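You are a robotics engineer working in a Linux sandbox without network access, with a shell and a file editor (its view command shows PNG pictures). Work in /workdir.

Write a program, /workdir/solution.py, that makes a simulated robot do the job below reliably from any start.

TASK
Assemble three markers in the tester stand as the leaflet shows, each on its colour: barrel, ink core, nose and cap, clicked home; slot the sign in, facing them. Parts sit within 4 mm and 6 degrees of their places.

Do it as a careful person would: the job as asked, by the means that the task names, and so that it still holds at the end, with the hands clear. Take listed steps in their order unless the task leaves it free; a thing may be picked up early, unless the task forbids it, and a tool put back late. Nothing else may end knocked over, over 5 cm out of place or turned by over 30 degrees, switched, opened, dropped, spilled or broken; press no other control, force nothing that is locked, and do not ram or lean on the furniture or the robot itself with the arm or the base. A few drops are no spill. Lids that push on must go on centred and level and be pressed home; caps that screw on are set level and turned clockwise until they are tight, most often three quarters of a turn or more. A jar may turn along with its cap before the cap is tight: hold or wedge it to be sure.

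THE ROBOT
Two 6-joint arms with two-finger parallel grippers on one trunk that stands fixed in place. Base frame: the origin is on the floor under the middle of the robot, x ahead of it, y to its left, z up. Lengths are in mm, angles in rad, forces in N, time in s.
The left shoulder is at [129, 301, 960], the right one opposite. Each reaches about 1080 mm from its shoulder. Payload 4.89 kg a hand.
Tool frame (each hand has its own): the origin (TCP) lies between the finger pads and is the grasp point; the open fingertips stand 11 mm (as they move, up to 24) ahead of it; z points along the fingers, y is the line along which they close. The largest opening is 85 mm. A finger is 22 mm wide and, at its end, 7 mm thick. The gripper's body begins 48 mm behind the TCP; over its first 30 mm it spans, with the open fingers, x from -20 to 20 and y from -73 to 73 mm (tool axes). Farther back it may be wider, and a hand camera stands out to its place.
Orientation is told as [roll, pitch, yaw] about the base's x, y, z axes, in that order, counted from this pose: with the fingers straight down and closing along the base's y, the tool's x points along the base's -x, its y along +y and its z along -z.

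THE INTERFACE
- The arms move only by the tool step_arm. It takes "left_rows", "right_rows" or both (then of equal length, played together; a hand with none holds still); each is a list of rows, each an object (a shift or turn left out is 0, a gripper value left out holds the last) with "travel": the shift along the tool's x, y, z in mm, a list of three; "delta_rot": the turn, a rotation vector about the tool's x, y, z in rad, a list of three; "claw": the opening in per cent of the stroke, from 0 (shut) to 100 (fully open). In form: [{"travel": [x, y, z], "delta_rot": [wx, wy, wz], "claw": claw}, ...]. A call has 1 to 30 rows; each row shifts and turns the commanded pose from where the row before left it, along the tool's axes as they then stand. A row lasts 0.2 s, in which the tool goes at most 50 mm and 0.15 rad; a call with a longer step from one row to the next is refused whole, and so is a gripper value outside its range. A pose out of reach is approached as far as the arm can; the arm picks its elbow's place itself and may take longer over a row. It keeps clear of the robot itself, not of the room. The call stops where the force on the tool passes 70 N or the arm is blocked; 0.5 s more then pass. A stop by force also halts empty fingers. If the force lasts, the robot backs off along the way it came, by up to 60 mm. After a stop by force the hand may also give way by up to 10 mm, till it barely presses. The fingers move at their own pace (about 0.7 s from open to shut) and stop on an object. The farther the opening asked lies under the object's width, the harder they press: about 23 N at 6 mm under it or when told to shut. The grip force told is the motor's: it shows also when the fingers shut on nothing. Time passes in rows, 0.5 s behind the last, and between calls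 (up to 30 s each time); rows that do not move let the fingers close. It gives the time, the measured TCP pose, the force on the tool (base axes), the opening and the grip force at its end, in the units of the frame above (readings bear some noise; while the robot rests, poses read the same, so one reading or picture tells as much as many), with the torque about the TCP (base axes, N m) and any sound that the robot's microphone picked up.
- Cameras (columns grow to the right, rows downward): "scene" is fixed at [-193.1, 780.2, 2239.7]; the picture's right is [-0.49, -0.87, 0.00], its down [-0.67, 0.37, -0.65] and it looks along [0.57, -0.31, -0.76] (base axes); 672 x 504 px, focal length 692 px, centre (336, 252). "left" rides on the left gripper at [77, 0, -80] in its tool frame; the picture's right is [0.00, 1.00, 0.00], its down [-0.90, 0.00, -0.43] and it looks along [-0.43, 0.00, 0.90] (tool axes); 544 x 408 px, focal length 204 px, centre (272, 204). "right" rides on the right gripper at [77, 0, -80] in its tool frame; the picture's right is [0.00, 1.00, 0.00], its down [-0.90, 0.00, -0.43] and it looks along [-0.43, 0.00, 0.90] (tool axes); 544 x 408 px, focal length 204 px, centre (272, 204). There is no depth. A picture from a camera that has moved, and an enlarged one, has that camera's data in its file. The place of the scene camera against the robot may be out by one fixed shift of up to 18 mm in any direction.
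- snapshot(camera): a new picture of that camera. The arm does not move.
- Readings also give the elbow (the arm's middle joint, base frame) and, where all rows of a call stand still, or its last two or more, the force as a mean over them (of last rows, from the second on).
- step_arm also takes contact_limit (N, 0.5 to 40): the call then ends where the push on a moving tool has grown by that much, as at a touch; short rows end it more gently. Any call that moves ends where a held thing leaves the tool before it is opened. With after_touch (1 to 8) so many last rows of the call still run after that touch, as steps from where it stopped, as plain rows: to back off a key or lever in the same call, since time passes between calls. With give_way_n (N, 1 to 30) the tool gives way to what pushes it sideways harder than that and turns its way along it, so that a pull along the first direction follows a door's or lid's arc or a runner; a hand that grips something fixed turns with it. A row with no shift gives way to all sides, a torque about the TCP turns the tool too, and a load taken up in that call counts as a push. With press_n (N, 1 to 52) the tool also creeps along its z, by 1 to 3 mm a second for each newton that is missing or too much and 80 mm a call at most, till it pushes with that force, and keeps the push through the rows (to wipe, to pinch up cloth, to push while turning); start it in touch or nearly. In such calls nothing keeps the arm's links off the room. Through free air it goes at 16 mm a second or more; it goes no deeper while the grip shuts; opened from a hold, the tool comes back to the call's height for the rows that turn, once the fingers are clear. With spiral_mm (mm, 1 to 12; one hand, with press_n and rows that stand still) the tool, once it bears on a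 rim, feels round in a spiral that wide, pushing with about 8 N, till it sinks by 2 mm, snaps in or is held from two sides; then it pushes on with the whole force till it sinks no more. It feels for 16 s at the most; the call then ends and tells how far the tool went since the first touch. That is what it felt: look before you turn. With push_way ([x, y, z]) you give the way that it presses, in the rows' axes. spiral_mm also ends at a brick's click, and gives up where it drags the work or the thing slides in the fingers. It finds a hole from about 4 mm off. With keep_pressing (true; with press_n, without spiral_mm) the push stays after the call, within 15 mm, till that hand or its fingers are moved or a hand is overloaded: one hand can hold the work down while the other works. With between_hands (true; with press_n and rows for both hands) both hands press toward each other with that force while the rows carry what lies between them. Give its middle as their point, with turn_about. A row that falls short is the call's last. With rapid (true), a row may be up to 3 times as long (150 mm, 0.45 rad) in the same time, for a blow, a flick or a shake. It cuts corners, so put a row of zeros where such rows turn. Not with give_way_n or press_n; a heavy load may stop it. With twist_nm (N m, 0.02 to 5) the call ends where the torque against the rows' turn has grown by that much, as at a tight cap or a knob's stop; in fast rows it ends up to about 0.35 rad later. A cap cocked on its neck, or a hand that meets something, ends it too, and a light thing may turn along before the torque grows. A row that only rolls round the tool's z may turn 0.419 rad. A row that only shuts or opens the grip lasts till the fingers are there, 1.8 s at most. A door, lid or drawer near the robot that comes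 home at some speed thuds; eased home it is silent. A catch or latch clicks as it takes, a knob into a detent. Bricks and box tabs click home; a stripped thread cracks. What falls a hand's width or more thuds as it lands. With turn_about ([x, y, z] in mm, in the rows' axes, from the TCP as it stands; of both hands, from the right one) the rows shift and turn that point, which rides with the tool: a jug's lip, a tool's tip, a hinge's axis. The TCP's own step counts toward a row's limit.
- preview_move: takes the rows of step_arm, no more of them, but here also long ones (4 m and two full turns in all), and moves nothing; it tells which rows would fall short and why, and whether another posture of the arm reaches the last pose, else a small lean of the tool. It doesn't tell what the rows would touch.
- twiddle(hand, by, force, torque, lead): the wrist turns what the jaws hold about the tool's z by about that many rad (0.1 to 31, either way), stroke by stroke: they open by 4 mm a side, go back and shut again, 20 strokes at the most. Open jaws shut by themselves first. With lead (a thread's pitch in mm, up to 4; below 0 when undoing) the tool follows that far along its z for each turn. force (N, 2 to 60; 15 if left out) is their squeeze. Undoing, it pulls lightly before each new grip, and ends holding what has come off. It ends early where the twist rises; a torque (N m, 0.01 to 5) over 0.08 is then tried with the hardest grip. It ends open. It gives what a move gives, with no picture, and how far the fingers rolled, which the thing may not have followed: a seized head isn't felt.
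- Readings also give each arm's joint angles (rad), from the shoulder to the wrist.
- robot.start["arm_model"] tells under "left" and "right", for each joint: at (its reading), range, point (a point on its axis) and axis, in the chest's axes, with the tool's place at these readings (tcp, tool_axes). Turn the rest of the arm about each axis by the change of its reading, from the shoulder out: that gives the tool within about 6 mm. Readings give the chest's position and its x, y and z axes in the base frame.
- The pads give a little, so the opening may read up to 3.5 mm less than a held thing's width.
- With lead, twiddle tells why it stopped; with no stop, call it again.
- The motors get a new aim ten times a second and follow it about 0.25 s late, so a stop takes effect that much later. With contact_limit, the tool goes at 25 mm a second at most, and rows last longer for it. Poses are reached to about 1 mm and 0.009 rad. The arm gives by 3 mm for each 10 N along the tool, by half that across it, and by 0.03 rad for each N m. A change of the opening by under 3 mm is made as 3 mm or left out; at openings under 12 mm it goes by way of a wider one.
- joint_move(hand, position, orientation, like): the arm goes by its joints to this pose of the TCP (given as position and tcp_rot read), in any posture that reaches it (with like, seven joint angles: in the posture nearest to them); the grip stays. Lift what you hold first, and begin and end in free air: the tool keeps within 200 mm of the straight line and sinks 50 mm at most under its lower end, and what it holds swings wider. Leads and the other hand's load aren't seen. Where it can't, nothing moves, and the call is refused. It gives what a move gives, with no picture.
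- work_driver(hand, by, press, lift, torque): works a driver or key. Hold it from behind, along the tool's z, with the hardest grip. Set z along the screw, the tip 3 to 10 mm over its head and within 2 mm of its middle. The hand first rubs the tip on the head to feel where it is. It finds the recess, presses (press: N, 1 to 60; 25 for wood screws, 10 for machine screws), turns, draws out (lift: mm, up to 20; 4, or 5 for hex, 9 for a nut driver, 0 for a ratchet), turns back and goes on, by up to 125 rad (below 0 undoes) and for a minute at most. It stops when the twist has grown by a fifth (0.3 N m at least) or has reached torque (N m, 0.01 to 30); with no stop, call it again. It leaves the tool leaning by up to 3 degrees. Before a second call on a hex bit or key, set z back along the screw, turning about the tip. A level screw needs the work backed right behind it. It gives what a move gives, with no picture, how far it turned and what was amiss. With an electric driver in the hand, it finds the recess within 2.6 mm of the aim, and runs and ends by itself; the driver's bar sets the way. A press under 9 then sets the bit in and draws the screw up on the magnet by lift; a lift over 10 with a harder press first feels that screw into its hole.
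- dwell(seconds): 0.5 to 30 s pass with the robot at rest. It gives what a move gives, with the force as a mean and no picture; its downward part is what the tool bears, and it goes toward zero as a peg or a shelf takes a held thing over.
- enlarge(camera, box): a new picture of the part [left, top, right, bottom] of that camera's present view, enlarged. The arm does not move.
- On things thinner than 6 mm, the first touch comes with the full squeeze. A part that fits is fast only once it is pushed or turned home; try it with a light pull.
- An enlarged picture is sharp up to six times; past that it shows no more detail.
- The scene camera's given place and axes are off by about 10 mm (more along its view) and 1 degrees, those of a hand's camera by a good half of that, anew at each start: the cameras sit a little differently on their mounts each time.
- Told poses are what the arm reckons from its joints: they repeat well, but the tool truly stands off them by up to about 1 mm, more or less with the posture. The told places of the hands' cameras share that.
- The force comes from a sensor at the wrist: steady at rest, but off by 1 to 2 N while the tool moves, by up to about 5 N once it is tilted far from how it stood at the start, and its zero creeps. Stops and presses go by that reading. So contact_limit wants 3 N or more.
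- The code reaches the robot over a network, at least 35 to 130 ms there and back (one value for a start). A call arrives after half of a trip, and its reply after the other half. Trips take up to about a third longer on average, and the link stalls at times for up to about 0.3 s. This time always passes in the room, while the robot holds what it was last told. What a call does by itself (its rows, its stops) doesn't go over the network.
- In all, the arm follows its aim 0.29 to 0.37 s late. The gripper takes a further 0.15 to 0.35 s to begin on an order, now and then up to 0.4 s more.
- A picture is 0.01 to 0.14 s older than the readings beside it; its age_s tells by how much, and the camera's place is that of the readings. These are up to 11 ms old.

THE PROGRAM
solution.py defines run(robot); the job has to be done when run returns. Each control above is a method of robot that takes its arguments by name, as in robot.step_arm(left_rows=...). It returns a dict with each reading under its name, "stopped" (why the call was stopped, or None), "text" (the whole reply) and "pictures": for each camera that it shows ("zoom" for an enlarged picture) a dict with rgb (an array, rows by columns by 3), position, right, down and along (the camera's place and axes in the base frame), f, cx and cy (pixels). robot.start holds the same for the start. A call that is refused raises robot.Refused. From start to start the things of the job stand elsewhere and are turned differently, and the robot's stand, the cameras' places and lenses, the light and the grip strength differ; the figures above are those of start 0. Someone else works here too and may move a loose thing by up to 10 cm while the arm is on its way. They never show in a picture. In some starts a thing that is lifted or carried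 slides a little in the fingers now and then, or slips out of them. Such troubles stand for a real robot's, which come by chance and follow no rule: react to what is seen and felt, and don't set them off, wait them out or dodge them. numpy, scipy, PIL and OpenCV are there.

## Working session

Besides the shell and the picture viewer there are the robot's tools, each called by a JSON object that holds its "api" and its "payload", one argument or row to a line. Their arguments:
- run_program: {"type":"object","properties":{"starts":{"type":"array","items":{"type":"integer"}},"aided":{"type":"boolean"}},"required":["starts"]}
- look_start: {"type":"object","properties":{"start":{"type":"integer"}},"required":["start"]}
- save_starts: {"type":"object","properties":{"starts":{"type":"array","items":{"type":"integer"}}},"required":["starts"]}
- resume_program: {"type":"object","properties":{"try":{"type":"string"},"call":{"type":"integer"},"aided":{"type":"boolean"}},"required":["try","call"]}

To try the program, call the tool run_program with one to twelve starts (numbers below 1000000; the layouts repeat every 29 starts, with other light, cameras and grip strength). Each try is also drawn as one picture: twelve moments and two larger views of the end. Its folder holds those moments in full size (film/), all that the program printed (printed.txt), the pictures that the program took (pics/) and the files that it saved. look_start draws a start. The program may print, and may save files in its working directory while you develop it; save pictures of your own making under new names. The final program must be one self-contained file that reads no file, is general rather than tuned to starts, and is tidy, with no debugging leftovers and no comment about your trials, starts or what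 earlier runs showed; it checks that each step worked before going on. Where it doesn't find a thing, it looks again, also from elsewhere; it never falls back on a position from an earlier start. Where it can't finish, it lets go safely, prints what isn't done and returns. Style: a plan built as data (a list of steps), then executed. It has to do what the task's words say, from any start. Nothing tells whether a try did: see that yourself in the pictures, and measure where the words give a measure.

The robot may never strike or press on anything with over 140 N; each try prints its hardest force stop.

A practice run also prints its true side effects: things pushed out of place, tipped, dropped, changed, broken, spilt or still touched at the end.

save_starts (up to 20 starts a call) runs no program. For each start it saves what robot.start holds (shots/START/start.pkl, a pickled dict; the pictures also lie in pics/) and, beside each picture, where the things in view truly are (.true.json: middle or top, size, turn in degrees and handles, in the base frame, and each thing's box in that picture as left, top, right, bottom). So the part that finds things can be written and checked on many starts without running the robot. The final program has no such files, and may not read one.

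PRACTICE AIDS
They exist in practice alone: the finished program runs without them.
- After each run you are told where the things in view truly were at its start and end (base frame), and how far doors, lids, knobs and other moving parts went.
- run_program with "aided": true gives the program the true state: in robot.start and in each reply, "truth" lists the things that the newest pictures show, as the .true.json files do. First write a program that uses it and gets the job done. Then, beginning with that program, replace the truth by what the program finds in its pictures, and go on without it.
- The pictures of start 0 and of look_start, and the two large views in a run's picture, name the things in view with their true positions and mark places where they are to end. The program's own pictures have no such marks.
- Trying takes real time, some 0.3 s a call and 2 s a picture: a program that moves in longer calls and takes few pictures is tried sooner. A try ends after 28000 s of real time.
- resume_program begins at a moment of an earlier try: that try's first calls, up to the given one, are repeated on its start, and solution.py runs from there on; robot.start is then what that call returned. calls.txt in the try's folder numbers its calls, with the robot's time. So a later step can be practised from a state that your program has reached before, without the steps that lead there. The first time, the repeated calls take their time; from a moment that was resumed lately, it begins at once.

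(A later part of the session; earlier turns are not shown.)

View /workdir/v/sc0.png

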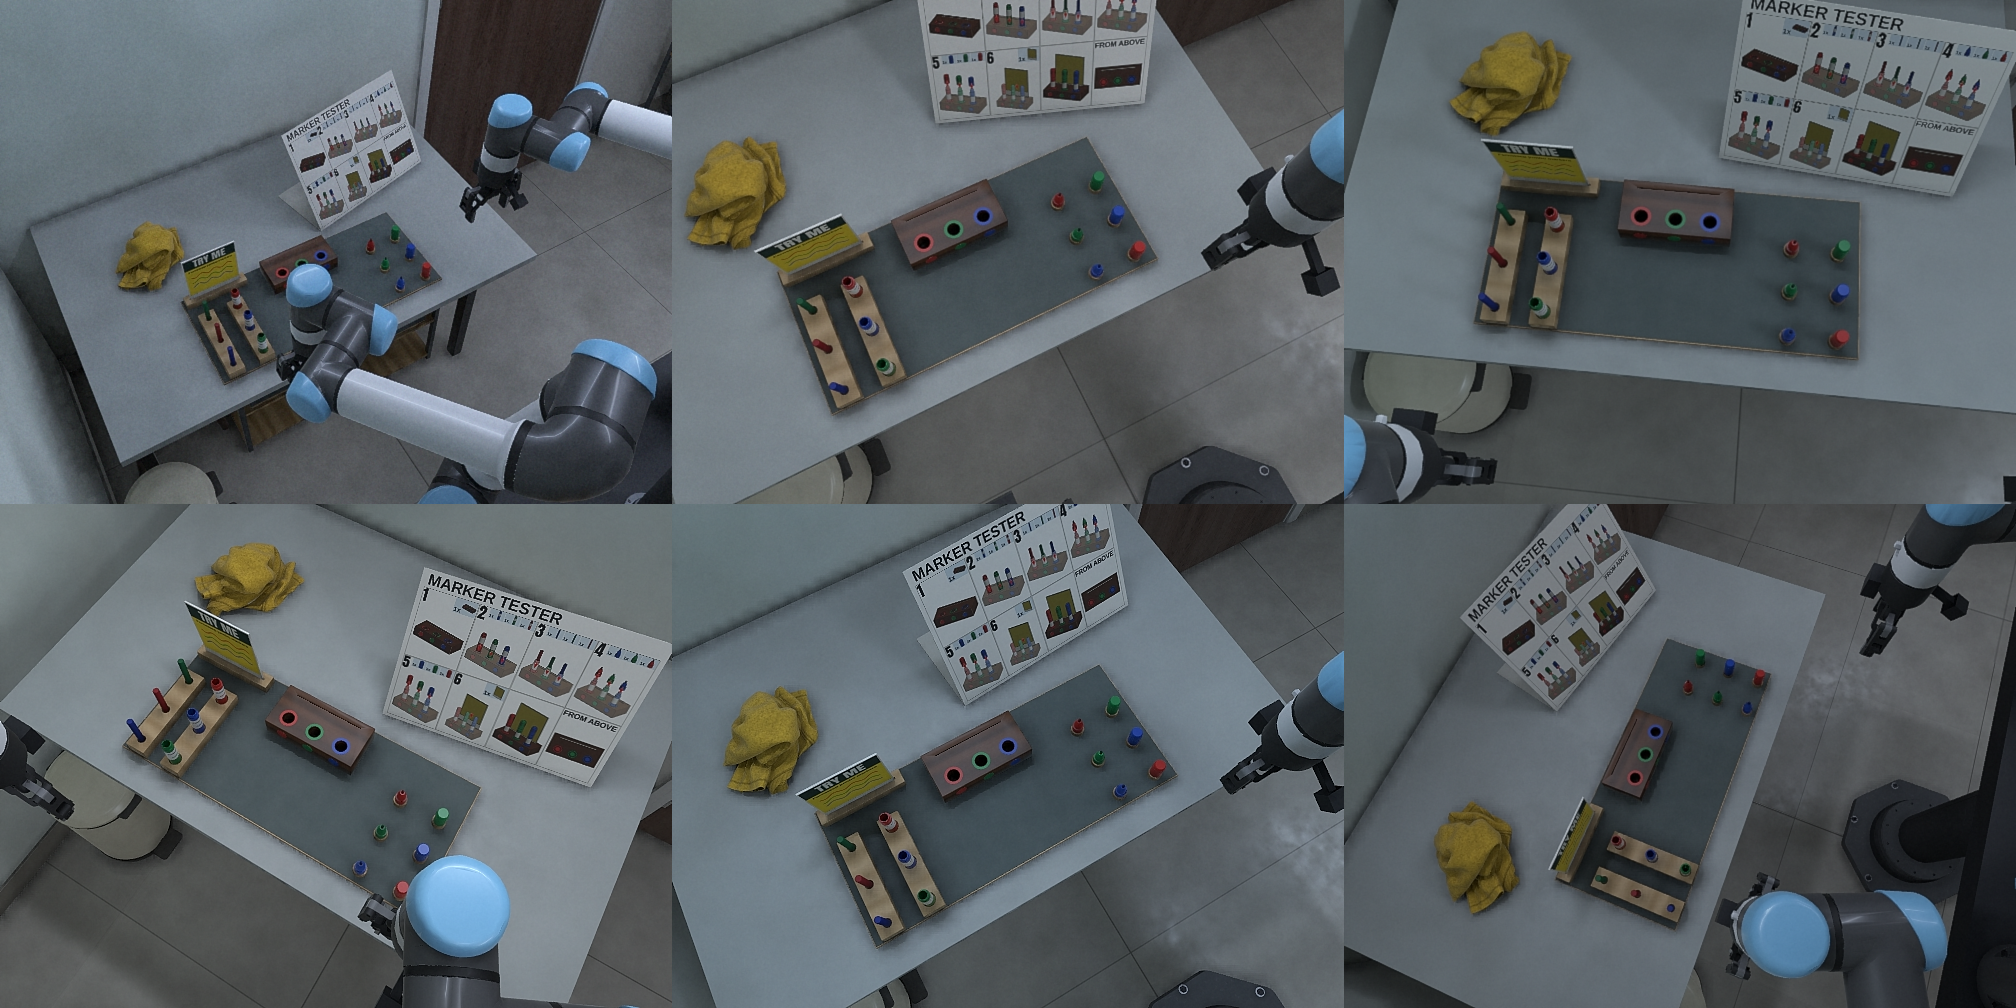

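```bash
cd /workdir; python3 -c "
import json,pickle
for s in range(29):
    t={}
    for c in ['scene','left','right']:
        for th in json.load(open(f'shots/{s}/pics/000_{c}.true.json'))['things']: t[th['name']]=th
    for n in t:
        if not any(k in n for k in ['red','green','blue','sign']): print(s,t[n])
"
```

```text
5 {'name': 'marker kit board', 'centre': [835.0, 250.0, 757.0], 'size': [640.0, 280.0, 35.0], 'yaw': -90.0, 'tilt': 0, 'foot_top_z': [740.0, 775.0], 'box': [247, 205, 534, 299]}
12 {'name': 'marker kit board', 'centre': [785.0, 250.0, 757.0], 'size': [640.0, 280.0, 35.0], 'yaw': -90.0, 'tilt': 0, 'foot_top_z': [740.0, 775.0], 'box': [242, 197, 544, 304]}
13 {'name': 'marker kit board', 'centre': [785.0, 300.0, 757.0], 'size': [640.0, 280.0, 35.0], 'yaw': -90.0, 'tilt': 0, 'foot_top_z': [740.0, 775.0], 'box': [277, 193, 544, 294]}
15 {'name': 'marker kit board', 'centre': [785.0, 300.0, 757.0], 'size': [640.0, 280.0, 35.0], 'yaw': -90.0, 'tilt': 0, 'foot_top_z': [740.0, 775.0], 'box': [284, 206, 544, 320]}
18 {'name': 'marker kit board', 'centre': [785.0, 300.0, 757.0], 'size': [640.0, 280.0, 35.0], 'yaw': -90.0, 'tilt': 0, 'foot_top_z': [740.0, 775.0], 'box': [249, 201, 544, 305]}
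20 {'name': 'marker kit board', 'centre': [785.0, 300.0, 757.0], 'size': [640.0, 280.0, 35.0], 'yaw': -90.0, 'tilt': 0, 'foot_top_z': [740.0, 775.0], 'box': [251, 203, 544, 315]}
22 {'name': 'marker kit board', 'centre': [785.0, 300.0, 757.0], 'size': [640.0, 280.0, 35.0], 'yaw': -90.0, 'tilt': 0, 'foot_top_z': [740.0, 775.0], 'box': [263, 192, 544, 298]}
22 {'name': 'tester stand', 'centre': [863.0, 300.0, 771.0], 'size': [190.0, 92.0, 44.0], 'yaw': -90.0, 'tilt': 0, 'foot_top_z': [749.0, 793.0], 'box': [353, 262, 454, 304]}
23 {'name': 'marker kit board', 'centre': [835.0, 300.0, 757.0], 'size': [640.0, 280.0, 35.0], 'yaw': -90.0, 'tilt': 0, 'foot_top_z': [740.0, 775.0], 'box': [268, 236, 521, 317]}
24 {'name': 'marker kit board', 'centre': [785.0, 300.0, 757.0], 'size': [640.0, 280.0, 35.0], 'yaw': -90.0, 'tilt': 0, 'foot_top_z': [740.0, 775.0], 'box': [275, 202, 544, 315]}
26 {'name': 'marker kit board', 'centre': [785.0, 250.0, 757.0], 'size': [640.0, 280.0, 35.0], 'yaw': -90.0, 'tilt': 0, 'foot_top_z': [740.0, 775.0], 'box': [257, 195, 544, 307]}
27 {'name': 'marker kit board', 'centre': [785.0, 350.0, 757.0], 'size': [640.0, 280.0, 35.0], 'yaw': -90.0, 'tilt': 0, 'foot_top_z': [740.0, 775.0], 'box': [291, 188, 544, 287]}
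```

```bash
cd /workdir; cat > solution.py <<'EOF'
import numpy as np
from PIL import Image
def run(robot):
    print(robot.start.get('truth'))
    for i,b in enumerate([(385,65,672,280),(385,75,535,187),(500,90,672,219),(385,130,535,242),(480,165,630,280),(250,170,390,275),(110,80,290,280),(330,270,490,400)]):
        r=robot.enlarge(camera='scene',box=list(b))
        print(r['text'])
        p=r['pictures']
        print({k:{a:(v.shape if a=='rgb' else v) for a,v in q.items()} for k,q in p.items()})
EOF
```

```text
(no output)
```

{"api": "run_program", "payload": {
  "starts": [3],
  "aided": true
}}

```text
start 3: the program ran to its end; ended at 0 s after 8 calls; force stops 0; side effects: none; picture: runs/003_start3/film.png
truly, at the start (base frame, mm): red marker barrel middle [820.0, 500.0, 796.0], turned -90.0 degrees; red ink core middle [745.0, 580.0, 800.0], turned -90.0 degrees; green marker barrel middle [670.0, 500.0, 796.0], turned -90.0 degrees; green ink core middle [820.0, 580.0, 800.0], turned -90.0 degrees; blue marker barrel middle [745.0, 500.0, 796.0], turned -90.0 degrees; blue ink core middle [670.0, 580.0, 800.0], turned -90.0 degrees; tester sign middle [896.0, 527.0, 844.0], turned -90.0 degrees; red marker nose middle [820.0, 100.0, 783.0], turned -90.0 degrees; red jumbo cap middle [670.0, 20.0, 782.0], turned -90.0 degrees; green marker nose middle [745.0, 100.0, 783.0], turned -90.0 degrees; green jumbo cap middle [820.0, 20.0, 782.0], turned -90.0 degrees; blue marker nose middle [670.0, 100.0, 783.0], turned -90.0 degrees; blue jumbo cap middle [745.0, 20.0, 782.0], turned -90.0 degrees
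truly, at the end (base frame, mm): red marker barrel middle [820.0, 500.0, 796.0], turned -90.0 degrees; red ink core middle [745.0, 580.0, 800.0], turned -90.0 degrees; green marker barrel middle [670.0, 500.0, 796.0], turned -90.0 degrees; green ink core middle [820.0, 580.0, 800.0], turned -90.0 degrees; blue marker barrel middle [745.0, 500.0, 796.0], turned -90.0 degrees; blue ink core middle [670.0, 580.0, 800.0], turned -90.0 degrees; tester sign middle [896.0, 527.0, 844.0], turned -90.0 degrees; red marker nose middle [820.0, 100.0, 783.0], turned -90.0 degrees; red jumbo cap middle [670.0, 20.0, 782.0], turned -90.0 degrees; green marker nose middle [745.0, 100.0, 783.0], turned -90.0 degrees; green jumbo cap middle [820.0, 20.0, 782.0], turned -90.0 degrees; blue marker nose middle [670.0, 100.0, 783.0], turned -90.0 degrees; blue jumbo cap middle [745.0, 20.0, 782.0], turned -90.0 degrees
es; it has an f, cx and cy of its own
{'zoom': {'position': array([ 448.9,   13.9, 1779.4]), 'right': array([ 0.5153, -0.857 ,  0.    ]), 'down': array([-0.7768, -0.467 , -0.4225]), 'along': array([ 0.3621,  0.2177, -0.9063]), 'f': 1355.5, 'cx': -114.7, 'cy': 438.1, 'age_s': 0.094, 'rgb': (504, 672, 3)}}
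4.48 times; it has an f, cx and cy of its own
{'zoom': {'position': array([ 448.9,   13.9, 1779.4]), 'right': array([ 0.5153, -0.857 ,  0.    ]), 'down': array([-0.7768, -0.467 , -0.4225]), 'along': array([ 0.3621,  0.2177, -0.9063]), 'f': 2593.5, 'cx': -219.5, 'cy': 794.1, 'age_s': 0.077, 'rgb': (504, 672, 3)}}
3.91 times; it has an f, cx and cy of its own
{'zoom': {'position': array([ 448.9,   13.9, 1779.4]), 'right': array([ 0.5153, -0.857 ,  0.    ]), 'down': array([-0.7768, -0.467 , -0.4225]), 'along': array([ 0.3621,  0.2177, -0.9063]), 'f': 2261.7, 'cx': -640.7, 'cy': 632.9, 'age_s': 0.094, 'rgb': (504, 672, 3)}}
4.48 times; it has an f, cx and cy of its own
{'zoom': {'position': array([ 448.9,   13.9, 1779.4]), 'right': array([ 0.5153, -0.857 ,  0.    ]), 'down': array([-0.7768, -0.467 , -0.4225]), 'along': array([ 0.3621,  0.2177, -0.9063]), 'f': 2593.5, 'cx': -219.5, 'cy': 547.7, 'age_s': 0.077, 'rgb': (504, 672, 3)}}
4.38 times; it has an f, cx and cy of its own
{'zoom': {'position': array([ 448.9,   13.9, 1779.4]), 'right': array([ 0.5153, -0.857 ,  0.    ]), 'down': array([-0.7768, -0.467 , -0.4225]), 'along': array([ 0.3621,  0.2177, -0.9063]), 'f': 2537.1, 'cx': -623.8, 'cy': 381.3, 'age_s': 0.094, 'rgb': (504, 672, 3)}}
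4.80 times; it has an f, cx and cy of its own
{'zoom': {'position': array([ 448.9,   13.9, 1779.4]), 'right': array([ 0.5153, -0.857 ,  0.    ]), 'down': array([-0.7768, -0.467 , -0.4225]), 'along': array([ 0.3621,  0.2177, -0.9063]), 'f': 2778.7, 'cx': 412.8, 'cy': 393.6, 'age_s': 0.078, 'rgb': (504, 672, 3)}}
2.52 times; it has an f, cx and cy of its own
{'zoom': {'position': array([ 448.9,   13.9, 1779.4]), 'right': array([ 0.5153, -0.857 ,  0.    ]), 'down': array([-0.7768, -0.467 , -0.4225]), 'along': array([ 0.3621,  0.2177, -0.9063]), 'f': 1458.8, 'cx': 678.7, 'cy': 433.4, 'age_s': 0.071, 'rgb': (504, 672, 3)}}
3.88 times; it has an f, cx and cy of its own
{'zoom': {'position': array([ 448.9,   13.9, 1779.4]), 'right': array([ 0.5153, -0.857 ,  0.    ]), 'down': array([-0.7768, -0.467 , -0.4225]), 'along': array([ 0.3621,  0.2177, -0.9063]), 'f': 2244.3, 'cx': 49.1, 'cy': -69.8, 'age_s': 0.088, 'rgb': (504, 672, 3)}}
```

```bash
cd /workdir; ls -R runs/003_start3; cat runs/003_start3/calls.txt; head -c 1500 runs/003_start3/printed.txt; python3 -c "
from PIL import Image
import glob
f=sorted(glob.glob('runs/003_start3/pics/*zoom*.png'))
im=Image.new('RGB',(672*3,504*2))
for i,k in enumerate([1,2,3,4,5,6]): im.paste(Image.open(f[k]),(672*(i%3),504*(i//3)))
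im.save('v/a.png')
"
```

```text
runs/003_start3:
calls.txt
film
film.png
pics
printed.txt
solution.py

runs/003_start3/film:
00_0s.png
01_0s.png
02_0s.png
03_0s.png
04_0s.png
05_0s.png
06_0s.png
07_0s.png
08_0s.png
09_0s.png
10_0s.png
11_0s.png

runs/003_start3/pics:
000_left.json
000_left.png
000_right.json
000_right.png
000_scene.json
000_scene.png
001_zoom.json
001_zoom.png
002_zoom.json
002_zoom.png
003_zoom.json
003_zoom.png
004_zoom.json
004_zoom.png
005_zoom.json
005_zoom.png
006_zoom.json
006_zoom.png
007_zoom.json
007_zoom.png
008_zoom.json
008_zoom.png
1 0.1 s enlarge
2 0.1 s enlarge
3 0.1 s enlarge
4 0.2 s enlarge
5 0.2 s enlarge
6 0.3 s enlarge
7 0.4 s enlarge
8 0.4 s enlarge
[{'name': 'red marker barrel', 'centre': [820.0, 500.0, 796.0], 'size': [21.0, 21.0, 86.0], 'yaw': -90.0, 'tilt': 0, 'foot_top_z': [753.0, 839.0]}, {'name': 'red ink core', 'centre': [745.0, 580.0, 800.0], 'size': [12.0, 12.0, 94.0], 'yaw': -90.0, 'tilt': 0, 'foot_top_z': [753.0, 847.0]}, {'name': 'green marker barrel', 'centre': [670.0, 500.0, 796.0], 'size': [21.0, 21.0, 86.0], 'yaw': -90.0, 'tilt': 0, 'foot_top_z': [753.0, 839.0]}, {'name': 'green ink core', 'centre': [820.0, 580.0, 800.0], 'size': [12.0, 12.0, 94.0], 'yaw': -90.0, 'tilt': 0, 'foot_top_z': [753.0, 847.0]}, {'name': 'blue marker barrel', 'centre': [745.0, 500.0, 796.0], 'size': [21.0, 21.0, 86.0], 'yaw': -90.0, 'tilt': 0, 'foot_top_z': [753.0, 839.0]}, {'name': 'blue ink core', 'centre': [670.0, 580.0, 800.0], 'size': [12.0, 12.0, 94.0], 'yaw': -90.0, 'tilt': 0, 'foot_top_z': [753.0, 847.0]}, {'name': 'tester sign', 'centre': [896.0, 527.0, 844.0], 'size': [140.0, 3.0, 182.0], 'yaw': -90.0, 'tilt': 4, 'foot_top_z': [753.0, 935.0]}, {'name': 'red marker nose', 'centre': [820.0, 100.0, 783.0], 'size': [21.0, 21.0, 44.0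], 'yaw': -90.0, 'tilt': 0, 'foot_top_z': [761.0, 805.0]}, {'name': 'red jumbo cap', 'centre': [670.0, 20.0, 782.0], 'size': [22.0, 22.0, 42.0], 'yaw': -90.0, 'tilt': 0, 'foot_top_z': [761.0, 803.0]}, {'name': 'green marker nose', 'centre': [745.0, 100.0, 783.0], 'size': [21.0, 21.0, 44.0], 'yaw': -90.0, 'tilt': 0, 'foot_top_z': [761.0, 805.0]}, {'name': 'green jumbo cap', 'centre': [820.0, 20.0
```

View /workdir/v/a.png

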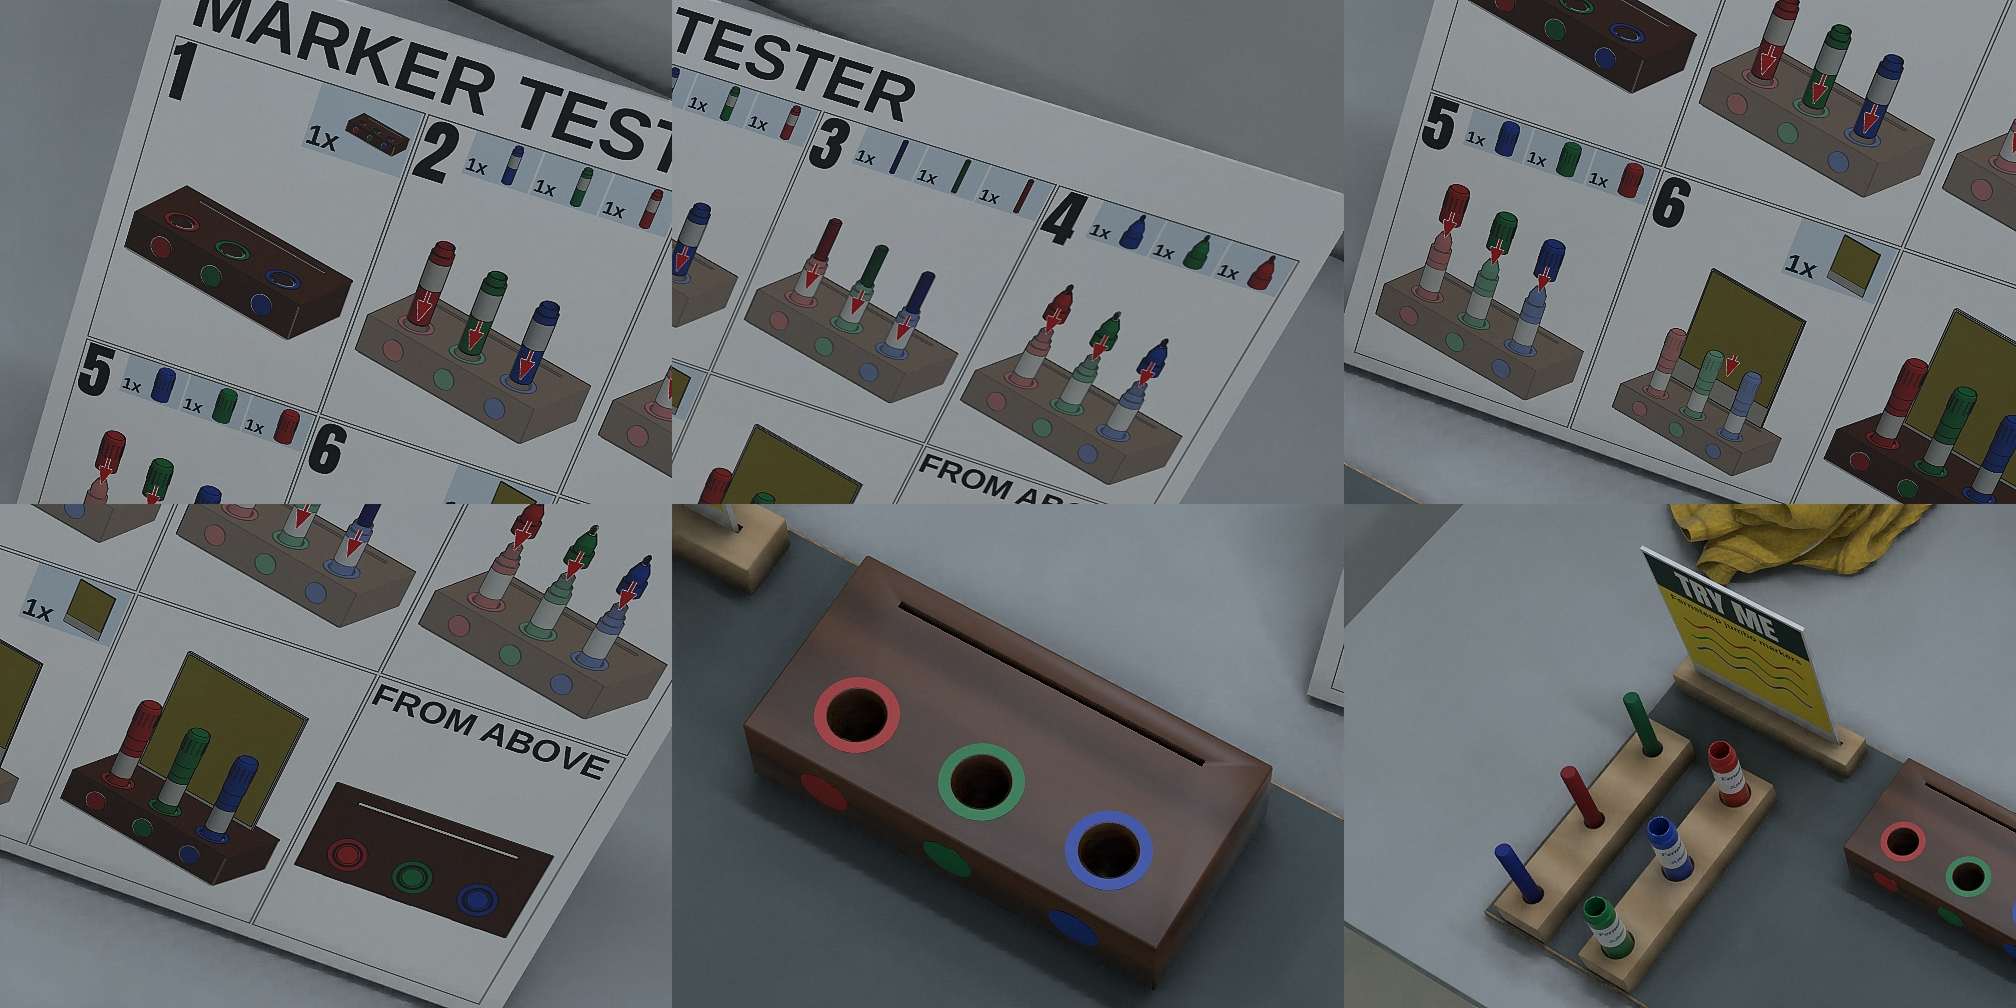

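```bash
cd /workdir; mkdir -p dev; cat > dev/base.py <<'EOF'
import numpy as np, pickle, time
from scipy.spatial.transform import Rotation as Rot
np.set_printoptions(precision=2, suppress=True, linewidth=160)
R0=np.diag([-1.,1.,-1.])
def ori(roll=0,pitch=0,yaw=0): return Rot.from_euler('xyz',[roll,pitch,yaw]).as_matrix()@R0
class Arm:
    def __init__(s,robot,hand):
        s.r=robot; s.h=hand; s.take(robot.start)
    def take(s,r):
        s.last=r
        s.p=np.array(r[s.h+'_position'],float); s.R=ori(*r[s.h+'_tcp_rot'])
        s.F=np.array(r[s.h+'_wrist_force']); s.w=r[s.h+'_grip_width']
        return r
    def rows(s,p,R=None,step=40,turn=0.13,claw=None,hold=0):
        R=s.R if R is None else R
        d=np.array(p,float)-s.p; w=Rot.from_matrix(s.R.T@R).as_rotvec()
        n=int(max(1,np.ceil(np.linalg.norm(d)/step),np.ceil(np.linalg.norm(w)/turn)))
        out=[];Rc=s.R
        for i in range(n):
            row={'travel':(Rc.T@d/n).tolist(),'delta_rot':(w/n).tolist()}
            if claw is not None: row['claw']=claw/0.85
            out.append(row); Rc=Rc@Rot.from_rotvec(w/n).as_matrix()
        return out+[{'travel':[0,0,0]}]*hold
    def step(s,rows,**k):
        t=time.time()
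        r=s.take(s.r.step_arm(**{s.h+'_rows':rows},**k))
        print(s.h,'t',r['time_s'],'p',s.p,r[s.h+'_tcp_rot'],'F',s.F,'M',r[s.h+'_moment'],'w',s.w,r[s.h+'_grip_force'],'stop',r['stopped'],[ (k,v) for k,v in r.items() if 'sound' in k],'%.1fs'%(time.time()-t))
        return r
    def go(s,p,R=None,step=40,turn=0.13,claw=None,hold=0,**k):
        rows=s.rows(p,R,step,turn,claw,hold)
        for i in range(0,len(rows),30): r=s.step(rows[i:i+30],**k)
        return r
    def grip(s,mm): return s.step([{'claw':mm/0.85}])
EOF
cat > dev/e1.py <<'EOF'
def run(robot):
    L=Arm(robot,'left'); Rr=Arm(robot,'right')
    r=Rr.go([450,-450,1100],ori())
    print(r['text']); print(r.keys(), list(r['pictures'].keys()))
    L.go([700,300,1000],ori())
    robot.snapshot(camera='left')
    r=L.go([836,300,860],ori(),claw=50)
    print(r['text']); print(r.keys(), list(r['pictures'].keys())); print(r.get('truth'))
    for k in range(2): L.go(L.p+[0,0,0],ori())
    robot.enlarge(camera='left',box=[136,130,408,334])
    L.go([700,300,900],ori())
    L.go([670,500,900],ori())
    L.go([670,500,865],ori())
    robot.enlarge(camera='left',box=[182,170,362,305])
    L.go([670,580,875],ori())
    robot.enlarge(camera='left',box=[182,170,362,305])
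    L.go([670,300,900],ori())
    L.go([670,100,830],ori())
    robot.enlarge(camera='left',box=[182,170,362,305])
    L.go([670,20,830],ori())
    robot.enlarge(camera='left',box=[182,170,362,305])
    L.go([610,100,800],ori(0,-0.6,0))
    robot.enlarge(camera='left',box=[182,170,362,305])
    L.go([610,20,800],ori(0,-0.6,0))
    robot.enlarge(camera='left',box=[182,170,362,305])
EOF
cat dev/base.py dev/e1.py > solution.py
```

```text
(no output)
```

{"api": "run_program", "payload": {
  "starts": [3],
  "aided": true
}}

```text
start 3: the program ran to its end; ended at 25 s after 22 calls; force stops 0; side effects: none; picture: runs/004_start3/film.png
truly, at the start (base frame, mm): red marker barrel middle [820.0, 500.0, 796.0], turned -90.0 degrees; red ink core middle [745.0, 580.0, 800.0], turned -90.0 degrees; green marker barrel middle [670.0, 500.0, 796.0], turned -90.0 degrees; green ink core middle [820.0, 580.0, 800.0], turned -90.0 degrees; blue marker barrel middle [745.0, 500.0, 796.0], turned -90.0 degrees; blue ink core middle [670.0, 580.0, 800.0], turned -90.0 degrees; tester sign middle [896.0, 527.0, 844.0], turned -90.0 degrees; red marker nose middle [820.0, 100.0, 783.0], turned -90.0 degrees; red jumbo cap middle [670.0, 20.0, 782.0], turned -90.0 degrees; green marker nose middle [745.0, 100.0, 783.0], turned -90.0 degrees; green jumbo cap middle [820.0, 20.0, 782.0], turned -90.0 degrees; blue marker nose middle [670.0, 100.0, 783.0], turned -90.0 degrees; blue jumbo cap middle [745.0, 20.0, 782.0], turned -90.0 degrees
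truly, at the end (base frame, mm): red marker barrel middle [820.0, 500.0, 796.0], turned -90.0 degrees; red ink core middle [745.0, 580.0, 800.0], turned -90.0 degrees; green marker barrel middle [670.0, 500.0, 796.0], turned -90.0 degrees; green ink core middle [820.0, 580.0, 800.0], turned -90.0 degrees; blue marker barrel middle [745.0, 500.0, 796.0], turned -90.0 degrees; blue ink core middle [670.0, 580.0, 800.0], turned -90.0 degrees; tester sign middle [896.0, 527.0, 844.0], turned -90.0 degrees; red marker nose middle [820.0, 100.0, 783.0], turned -90.0 degrees; red jumbo cap middle [677.0, 54.0, 765.0], turned 38.0 degrees; green marker nose middle [745.0, 100.0, 783.0], turned -90.0 degrees; green jumbo cap middle [820.0, 20.0, 782.0], turned -90.0 degrees; blue marker nose middle [670.0, 100.0, 783.0], turned -90.0 degrees; blue jumbo cap middle [745.0, 20.0, 782.0], turned -90.0 degrees; marker kit board middle [785.0, 300.0, 757.0], turned -90.0 degrees; tester stand middle [863.0, 300.0, 771.0], turned -90.0 degrees
ame': 'red jumbo cap', 'centre': [670.0, 20.0, 782.0], 'size': [22.0, 22.0, 42.0], 'yaw': -90.0, 'tilt': 0, 'foot_top_z': [761.0, 803.0]}, {'name': 'green marker nose', 'centre': [745.0, 100.0, 783.0], 'size': [21.0, 21.0, 44.0], 'yaw': -90.0, 'tilt': 0, 'foot_top_z': [761.0, 805.0]}, {'name': 'green jumbo cap', 'centre': [820.0, 20.0, 782.0], 'size': [22.0, 22.0, 42.0], 'yaw': -90.0, 'tilt': 0, 'foot_top_z': [761.0, 803.0]}, {'name': 'blue marker nose', 'centre': [670.0, 100.0, 783.0], 'size': [21.0, 21.0, 44.0], 'yaw': -90.0, 'tilt': 0, 'foot_top_z': [761.0, 805.0]}, {'name': 'blue jumbo cap', 'centre': [745.0, 20.0, 782.0], 'size': [22.0, 22.0, 42.0], 'yaw': -90.0, 'tilt': 0, 'foot_top_z': [761.0, 803.0]}, {'name': 'tester stand', 'centre':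 [863.0, 300.0, 771.0], 'size': [190.0, 92.0, 44.0], 'yaw': -90.0, 'tilt': 0, 'foot_top_z': [749.0, 793.0]}, {'name': 'marker kit board', 'centre': [785.0, 300.0, 757.0], 'size': [640.0, 280.0, 35.0], 'yaw': -90.0, 'tilt': 0, 'foot_top_z': [740.0, 775.0]}, {'name': 'leaflet', 'centre': [1095.0, 26.0, 873.0], 'size': [420.0, 193.0, 265.0], 'yaw': -81.0, 'tilt': 0, 'foot_top_z': [740.0, 1005.0]}]
left t 9.5 p [836.3 299.3 859.6] [0.0, 0.0, 0.0] F [ 0.1  0.6 -0.5] M [-0.08, 0.03, 0.02] w 50.3 0.1 stop None [] 0.3s
left t 10.4 p [836.3 299.3 859.6] [0.0, 0.0, 0.0] F [ 0.1  0.8 -0.5] M [-0.1, 0.04, 0.03] w 50.3 0.1 stop None [] 0.2s
left t 12.0 p [698.6 300.2 899.7] [0.0, -0.005, 0.0] F [0.5 0.4 0.6] M [-0.04, 0.09, 0.0] w 50.3 0.1 stop None [] 0.4s
left t 13.8 p [669.8 500.  900. ] [-0.002, -0.002, 0.0] F [-0.2  0.1 -0.1] M [-0.01, -0.02, 0.02] w 50.3 0.0 stop None [] 0.5s
left t 14.7 p [670.6 500.2 864.6] [0.002, 0.0, 0.0] F [-0.3  0.4  0.7] M [-0.07, -0.03, 0.02] w 50.3 0.1 stop None [] 0.2s
left t 16.0 p [669.7 580.2 874.8] [0.0, 0.0, 0.0] F [ 0.  -0.4 -0.7] M [0.05, -0.01, 0.03] w 50.3 0.1 stop None [] 0.3s
left t 18.3 p [670.  299.6 900.7] [0.005, 0.0, 0.0] F [-0.1  0.5  0.5] M [-0.08, -0.01, 0.03] w 50.3 0.0 stop None [] 0.7s
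left t 21.0 p [670.1 100.9 830.8] [-0.007, 0.005, 0.0] F [-0.1  0.1  0.1] M [-0.01, -0.02, 0.03] w 50.3 0.0 stop None [] 0.7s
left t 22.3 p [670.3  19.3 830.3] [0.0, -0.002, 0.0] F [-0.3  0.8  0.3] M [-0.13, -0.04, 0.01] w 50.3 0.0 stop None [] 0.3s
left t 24.1 p [609.9 100.1 800.1] [0.004, -0.602, -0.005] F [2.3 0.7 3.1] M [-0.05, 0.55, 0.0] w 50.3 0.1 stop None [] 0.8s
left t 25.4 p [610.   19.4 800. ] [0.002, -0.591, 0.005] F [1.9 0.7 2.3] M [-0.09, 0.46, -0.03] w 50.3 0.1 stop None [] 0.3s
```

```bash
cd /workdir; d=$(ls -d runs/* | tail -1); cat $d/printed.txt | cut -c1-900; ls $d/pics | grep png | tr '\n' ' '
```

```text
right t 3.0 p [ 449.3 -450.4 1099.6] [0.004, -0.002, 0.0] F [-0.3  0.1 -0.4] M [-0.03, -0.02, 0.0] w 85.0 0.0 stop None [] 0.7s
time_s: 3.0
left_position: [471.2, 486.1, 1053.7]
left_tcp_rot: [0.0, 0.0, 0.0]
left_wrist_force: [-0.4, -0.2, 0.1]
left_moment: [0.01, -0.04, 0.02]
left_grip_width: 85.0
left_grip_force: 0.0
left_joint angles: [-0.487, -0.211, 0.0, 1.986, 1.775, 1.571, -0.487]
left_elbow: [-16.1, 372.1, 1375.0]
right_position: [449.3, -450.4, 1099.6]
right_tcp_rot: [0.004, -0.002, 0.0]
right_wrist_force: [-0.3, 0.1, -0.4]
right_moment: [-0.03, -0.02, 0.0]
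right_grip_width: 85.0
right_grip_force: 0.0
right_joint angles: [-0.431, -0.298, 0.0, 1.932, 1.634, 1.566, -0.433]
right_elbow: [-50.9, -361.2, 1366.0]
right joints allow a turn about the tool's z of: [3.491, -2.618]
chest position: [0.1, 0.0, 960.0]
chest axes: [[1.0, -0.0001, -0.0001], [0.0001, 1.0, 0.0], [0.0001, 0.0, 1.0]]
dict_keys(['stopped', 'text', 'time_s', 'left_position', 'left_tcp_rot', 'left_wrist_force', 'left_moment', 'left_grip_width', 'left_grip_force', 'left_joint angles', 'left_elbow', 'right_position', 'right_tcp_rot', 'right_wrist_force', 'right_moment', 'right_grip_width', 'right_grip_force', 'right_joint angles', 'right_elbow', "right joints allow a turn about the tool's z of", 'chest position', 'chest axes', 'truth', 'pictures']) []
left t 6.1 p [ 699.8  300.7 1000.9] [0.0, 0.0, 0.0] F [-0.1  0.2 -0.3] M [-0.01, -0.01, 0.0] w 85.0 0.0 stop None [] 0.6s
left t 7.8 p [835.5 300.  859.7] [0.0, 0.004, 0.0] F [ 0.3  0.2 -0.3] M [-0.04, 0.05, 0.04] w 50.3 0.0 stop None [] 0.4s
time_s: 7.8
left_position: [835.5, 300.0, 859.7]
left_tcp_rot: [0.0, 0.004, 0.0]
left_wrist_force: [0.3, 0.2, -0.3]
left_moment: [-0.04, 0.05, 0.04]
left_grip_width: 50.3
left_grip_force: 0.0
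left_joint angles: [-0.017, 0.822, 0.0, 1.134, 1.953, 1.571, -0.017]
left_elbow: [370.9, 418.9, 1249.1]
right_position: [449.4, -450.3, 1099.9]
right_tcp_rot: [0.0, -0.002, 0.0]
right_wrist_force: [-0.5, -0.2, -0.1]
right_moment: [0.03, -0.04, 0.01]
right_grip_width: 85.0
right_grip_force: 0.2
right_joint angles: [-0.428, -0.297, 0.0, 1.93, 1.635, 1.571, -0.428]
right_elbow: [-50.0, -361.8, 1366.0]
left joints allow a turn about the tool's z of: [2.967, -2.967]
chest position: [-0.1, -0.1, 960.0]
chest axes: [[1.0, -0.0001, 0.0002], [0.0001, 1.0, 0.0001], [-0.0002, -0.0001, 1.0]]
dict_keys(['stopped', 'text', 'time_s', 'left_position', 'left_tcp_rot', 'left_wrist_force', 'left_moment', 'left_grip_width', 'left_grip_force', 'left_joint angles', 'left_elbow', 'right_position', 'right_tcp_rot', 'right_wrist_force', 'right_moment', 'right_grip_width', 'right_grip_force', 'right_joint angles', 'right_elbow', "left joints allow a turn about the tool's z of", 'chest position', 'chest axes', 'truth', 'pictures']) []
[{'name': 'red marker barrel', 'centre': [820.0, 500.0, 796.0], 'size': [21.0, 21.0, 86.0], 'yaw': -90.0, 'tilt': 0, 'foot_top_z': [753.0, 839.0]}, {'name': 'red ink core', 'centre': [745.0, 580.0, 800.0], 'size': [12.0, 12.0, 94.0], 'yaw': -90.0, 'tilt': 0, 'foot_top_z': [753.0, 847.0]}, {'name': 'green marker barrel', 'centre': [670.0, 500.0, 796.0], 'size': [21.0, 21.0, 86.0], 'yaw': -90.0, 'tilt': 0, 'foot_top_z': [753.0, 839.0]}, {'name': 'green ink core', 'centre': [820.0, 580.0, 800.0], 'size': [12.0, 12.0, 94.0], 'yaw': -90.0, 'tilt': 0, 'foot_top_z': [753.0, 847.0]}, {'name': 'blue marker barrel', 'centre': [745.0, 500.0, 796.0], 'size': [21.0, 21.0, 86.0], 'yaw': -90.0, 'tilt': 0, 'foot_top_z': [753.0, 839.0]}, {'name': 'blue ink core', 'centre': [670.0, 580.0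, 800.0], 'size': [12.0, 12.0, 94.0], 'yaw': -90.0, 'tilt': 0, 'foot_top_z': [753.0, 847.0]}, {'name': 'tester sign', 'c
left t 9.5 p [836.3 299.3 859.6] [0.0, 0.0, 0.0] F [ 0.1  0.6 -0.5] M [-0.08, 0.03, 0.02] w 50.3 0.1 stop None [] 0.3s
left t 10.4 p [836.3 299.3 859.6] [0.0, 0.0, 0.0] F [ 0.1  0.8 -0.5] M [-0.1, 0.04, 0.03] w 50.3 0.1 stop None [] 0.2s
left t 12.0 p [698.6 300.2 899.7] [0.0, -0.005, 0.0] F [0.5 0.4 0.6] M [-0.04, 0.09, 0.0] w 50.3 0.1 stop None [] 0.4s
left t 13.8 p [669.8 500.  900. ] [-0.002, -0.002, 0.0] F [-0.2  0.1 -0.1] M [-0.01, -0.02, 0.02] w 50.3 0.0 stop None [] 0.5s
left t 14.7 p [670.6 500.2 864.6] [0.002, 0.0, 0.0] F [-0.3  0.4  0.7] M [-0.07, -0.03, 0.02] w 50.3 0.1 stop None [] 0.2s
left t 16.0 p [669.7 580.2 874.8] [0.0, 0.0, 0.0] F [ 0.  -0.4 -0.7] M [0.05, -0.01, 0.03] w 50.3 0.1 stop None [] 0.3s
left t 18.3 p [670.  299.6 900.7] [0.005, 0.0, 0.0] F [-0.1  0.5  0.5] M [-0.08, -0.01, 0.03] w 50.3 0.0 stop None [] 0.7s
left t 21.0 p [670.1 100.9 830.8] [-0.007, 0.005, 0.0] F [-0.1  0.1  0.1] M [-0.01, -0.02, 0.03] w 50.3 0.0 stop None [] 0.7s
left t 22.3 p [670.3  19.3 830.3] [0.0, -0.002, 0.0] F [-0.3  0.8  0.3] M [-0.13, -0.04, 0.01] w 50.3 0.0 stop None [] 0.3s
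left t 24.1 p [609.9 100.1 800.1] [0.004, -0.602, -0.005] F [2.3 0.7 3.1] M [-0.05, 0.55, 0.0] w 50.3 0.1 stop None [] 0.8s
left t 25.4 p [610.   19.4 800. ] [0.002, -0.591, 0.005] F [1.9 0.7 2.3] M [-0.09, 0.46, -0.03] w 50.3 0.1 stop None [] 0.3s
000_left.png 000_right.png 000_scene.png 004_left.png 008_zoom.png 013_zoom.png 015_zoom.png 019_zoom.png 021_zoom.png 024_zoom.png 026_zoom.png 
```

```bash
cd /workdir; cat > dev/mont.py <<'EOF'
import sys
from PIL import Image, ImageDraw
out,cols=sys.argv[1],int(sys.argv[2]); fs=sys.argv[3:]
ims=[Image.open(f).convert('RGB') for f in fs]
w=max(i.width for i in ims);h=max(i.height for i in ims)
im=Image.new('RGB',(w*cols,h*((len(ims)+cols-1)//cols)))
for k,i in enumerate(ims):
    ImageDraw.Draw(i).text((3,3),fs[k].split('/')[-1],fill=(255,255,0))
    im.paste(i,(w*(k%cols),h*(k//cols)))
im.save(out)
EOF
d=$(ls -d runs/* | tail -1); python3 dev/mont.py v/a.png 4 $d/pics/004_left.png $d/pics/*zoom.png; cat $d/calls.txt | tr '\n' ';'
```

```text
1 3.0 s step_arm;2 6.1 s step_arm;3 6.2 s snapshot;4 7.8 s step_arm;5 9.5 s step_arm;6 10.4 s step_arm;7 10.4 s enlarge;8 12.0 s step_arm;9 13.8 s step_arm;10 14.7 s step_arm;11 14.7 s enlarge;12 16.0 s step_arm;13 16.0 s enlarge;14 18.3 s step_arm;15 21.0 s step_arm;16 21.0 s enlarge;17 22.3 s step_arm;18 22.3 s enlarge;19 24.1 s step_arm;20 24.1 s enlarge;21 25.4 s step_arm;22 25.4 s enlarge;
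```

View /workdir/v/a.png

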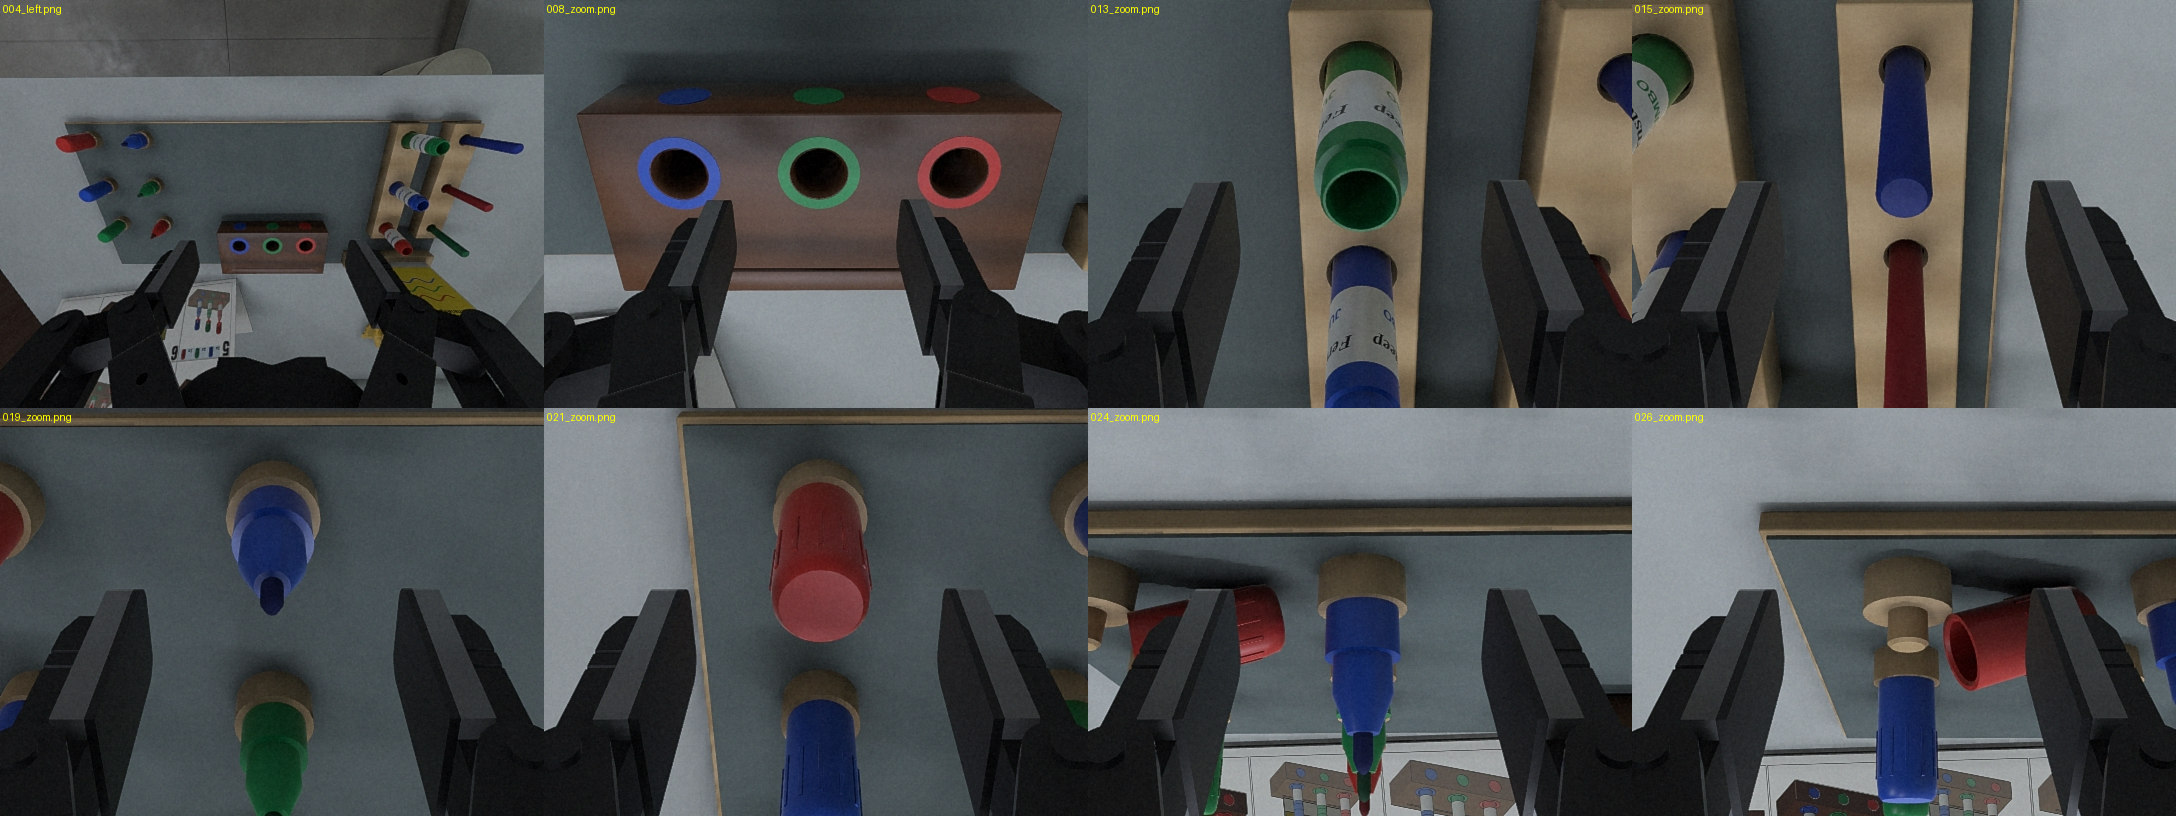

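```bash
cd /workdir; cat >> dev/base.py <<'EOF'
def proj(pic,P):
    d=np.asarray(P,float)-pic['position']; z=d@pic['along']
    return np.stack([pic['cx']+pic['f']*(d@pic['right'])/z,pic['cy']+pic['f']*(d@pic['down'])/z],-1)
CAM=np.array([77.,0,-80]); ALONG=np.array([-0.4311,0,0.9023]); DOWN=np.array([-0.9023,0,-0.4311])
def zoom_at(robot,A,P,z):
    pic=dict(position=A.p+A.R@CAM,along=A.R@ALONG,down=A.R@DOWN,right=A.R[:,1],f=204.3,cx=272,cy=204)
    u,v=proj(pic,P); w,h=544/z,408/z
    l=int(np.clip(u-w/2,0,544-w)); t=int(np.clip(v-h/2,0,408-h))
    return robot.enlarge(camera=A.h,box=[l,t,int(l+w),int(t+h)])
EOF
cat > dev/e2.py <<'EOF'
def run(robot):
    L=Arm(robot,'left'); Rr=Arm(robot,'right')
    r=Rr.go([450,-450,1100],ori())
    L.go([780,300,950],ori())
    for k in range(3):
        r=robot.dwell(seconds=0.5); print('dwell',r['left_position'],r['left_tcp_rot'])
    for d in [0.2,0.2,0.2,0.2,0.5,0.5,0.5,-0.5,-0.5,-0.5,1,1,-1,-1,0,0]:
        print(d,end=' '); L.step([{'travel':[d,0,0]},{'travel':[0,0,0]}])
    for d in [0.3,0.3,0.3,-0.3,-0.3,-0.3]:
        print(d,end=' '); L.step([{'travel':[0,d,0]},{'travel':[0,0,0]}])
    data=[]
    G=np.array([845.,300,793])
    for (ro,pi,ya,dist) in [(0,0,0,190),(0,0,0,300),(0,0,0.8,190),(0,0,1.5,190),(0,0,-0.8,190),(0,0,-1.5,190),(0,-0.35,0,190),(0,0.3,0,190),(0.3,0,0,190),(-0.3,0,0,190),(0,0,0,150)]:
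        R=ori(ro,pi,ya)
        cam=G-R@ALONG*dist
        L.go(cam-R@CAM,R,hold=3)
        data.append((L.last,robot.snapshot(camera='left')['pictures']['left'],zoom_at(robot,L,G,dist/100)['pictures']['zoom']))
    for off in [(0,150,0),(0,-150,0),(100,0,0),(-80,0,0),(100,-150,0)]:
        L.go(np.array([800,300,930])+off,ori(),hold=3)
        data.append((L.last,robot.snapshot(camera='left')['pictures']['left'],zoom_at(robot,L,G,2)['pictures']['zoom']))
    pickle.dump(data,open('cal.pkl','wb'))
    L.go([600,400,950],ori())
    R=ori(0,-1.125,0)
    L.go([600,500,950],R)
    side=[]
    for y,z in [(500,810),(580,810),(100,783),(20,783)]:
        L.go([590,y,900],R)
        L.go([610,y,z+35],R,hold=3)
        side.append((L.last,zoom_at(robot,L,[670,y,z],3 if z>800 else 5.9)['pictures']['zoom']))
        L.go([590,y,900],R)
    pickle.dump(side,open('side.pkl','wb'))
EOF
cat dev/base.py dev/e2.py > solution.py
```

```text
(no output)
```

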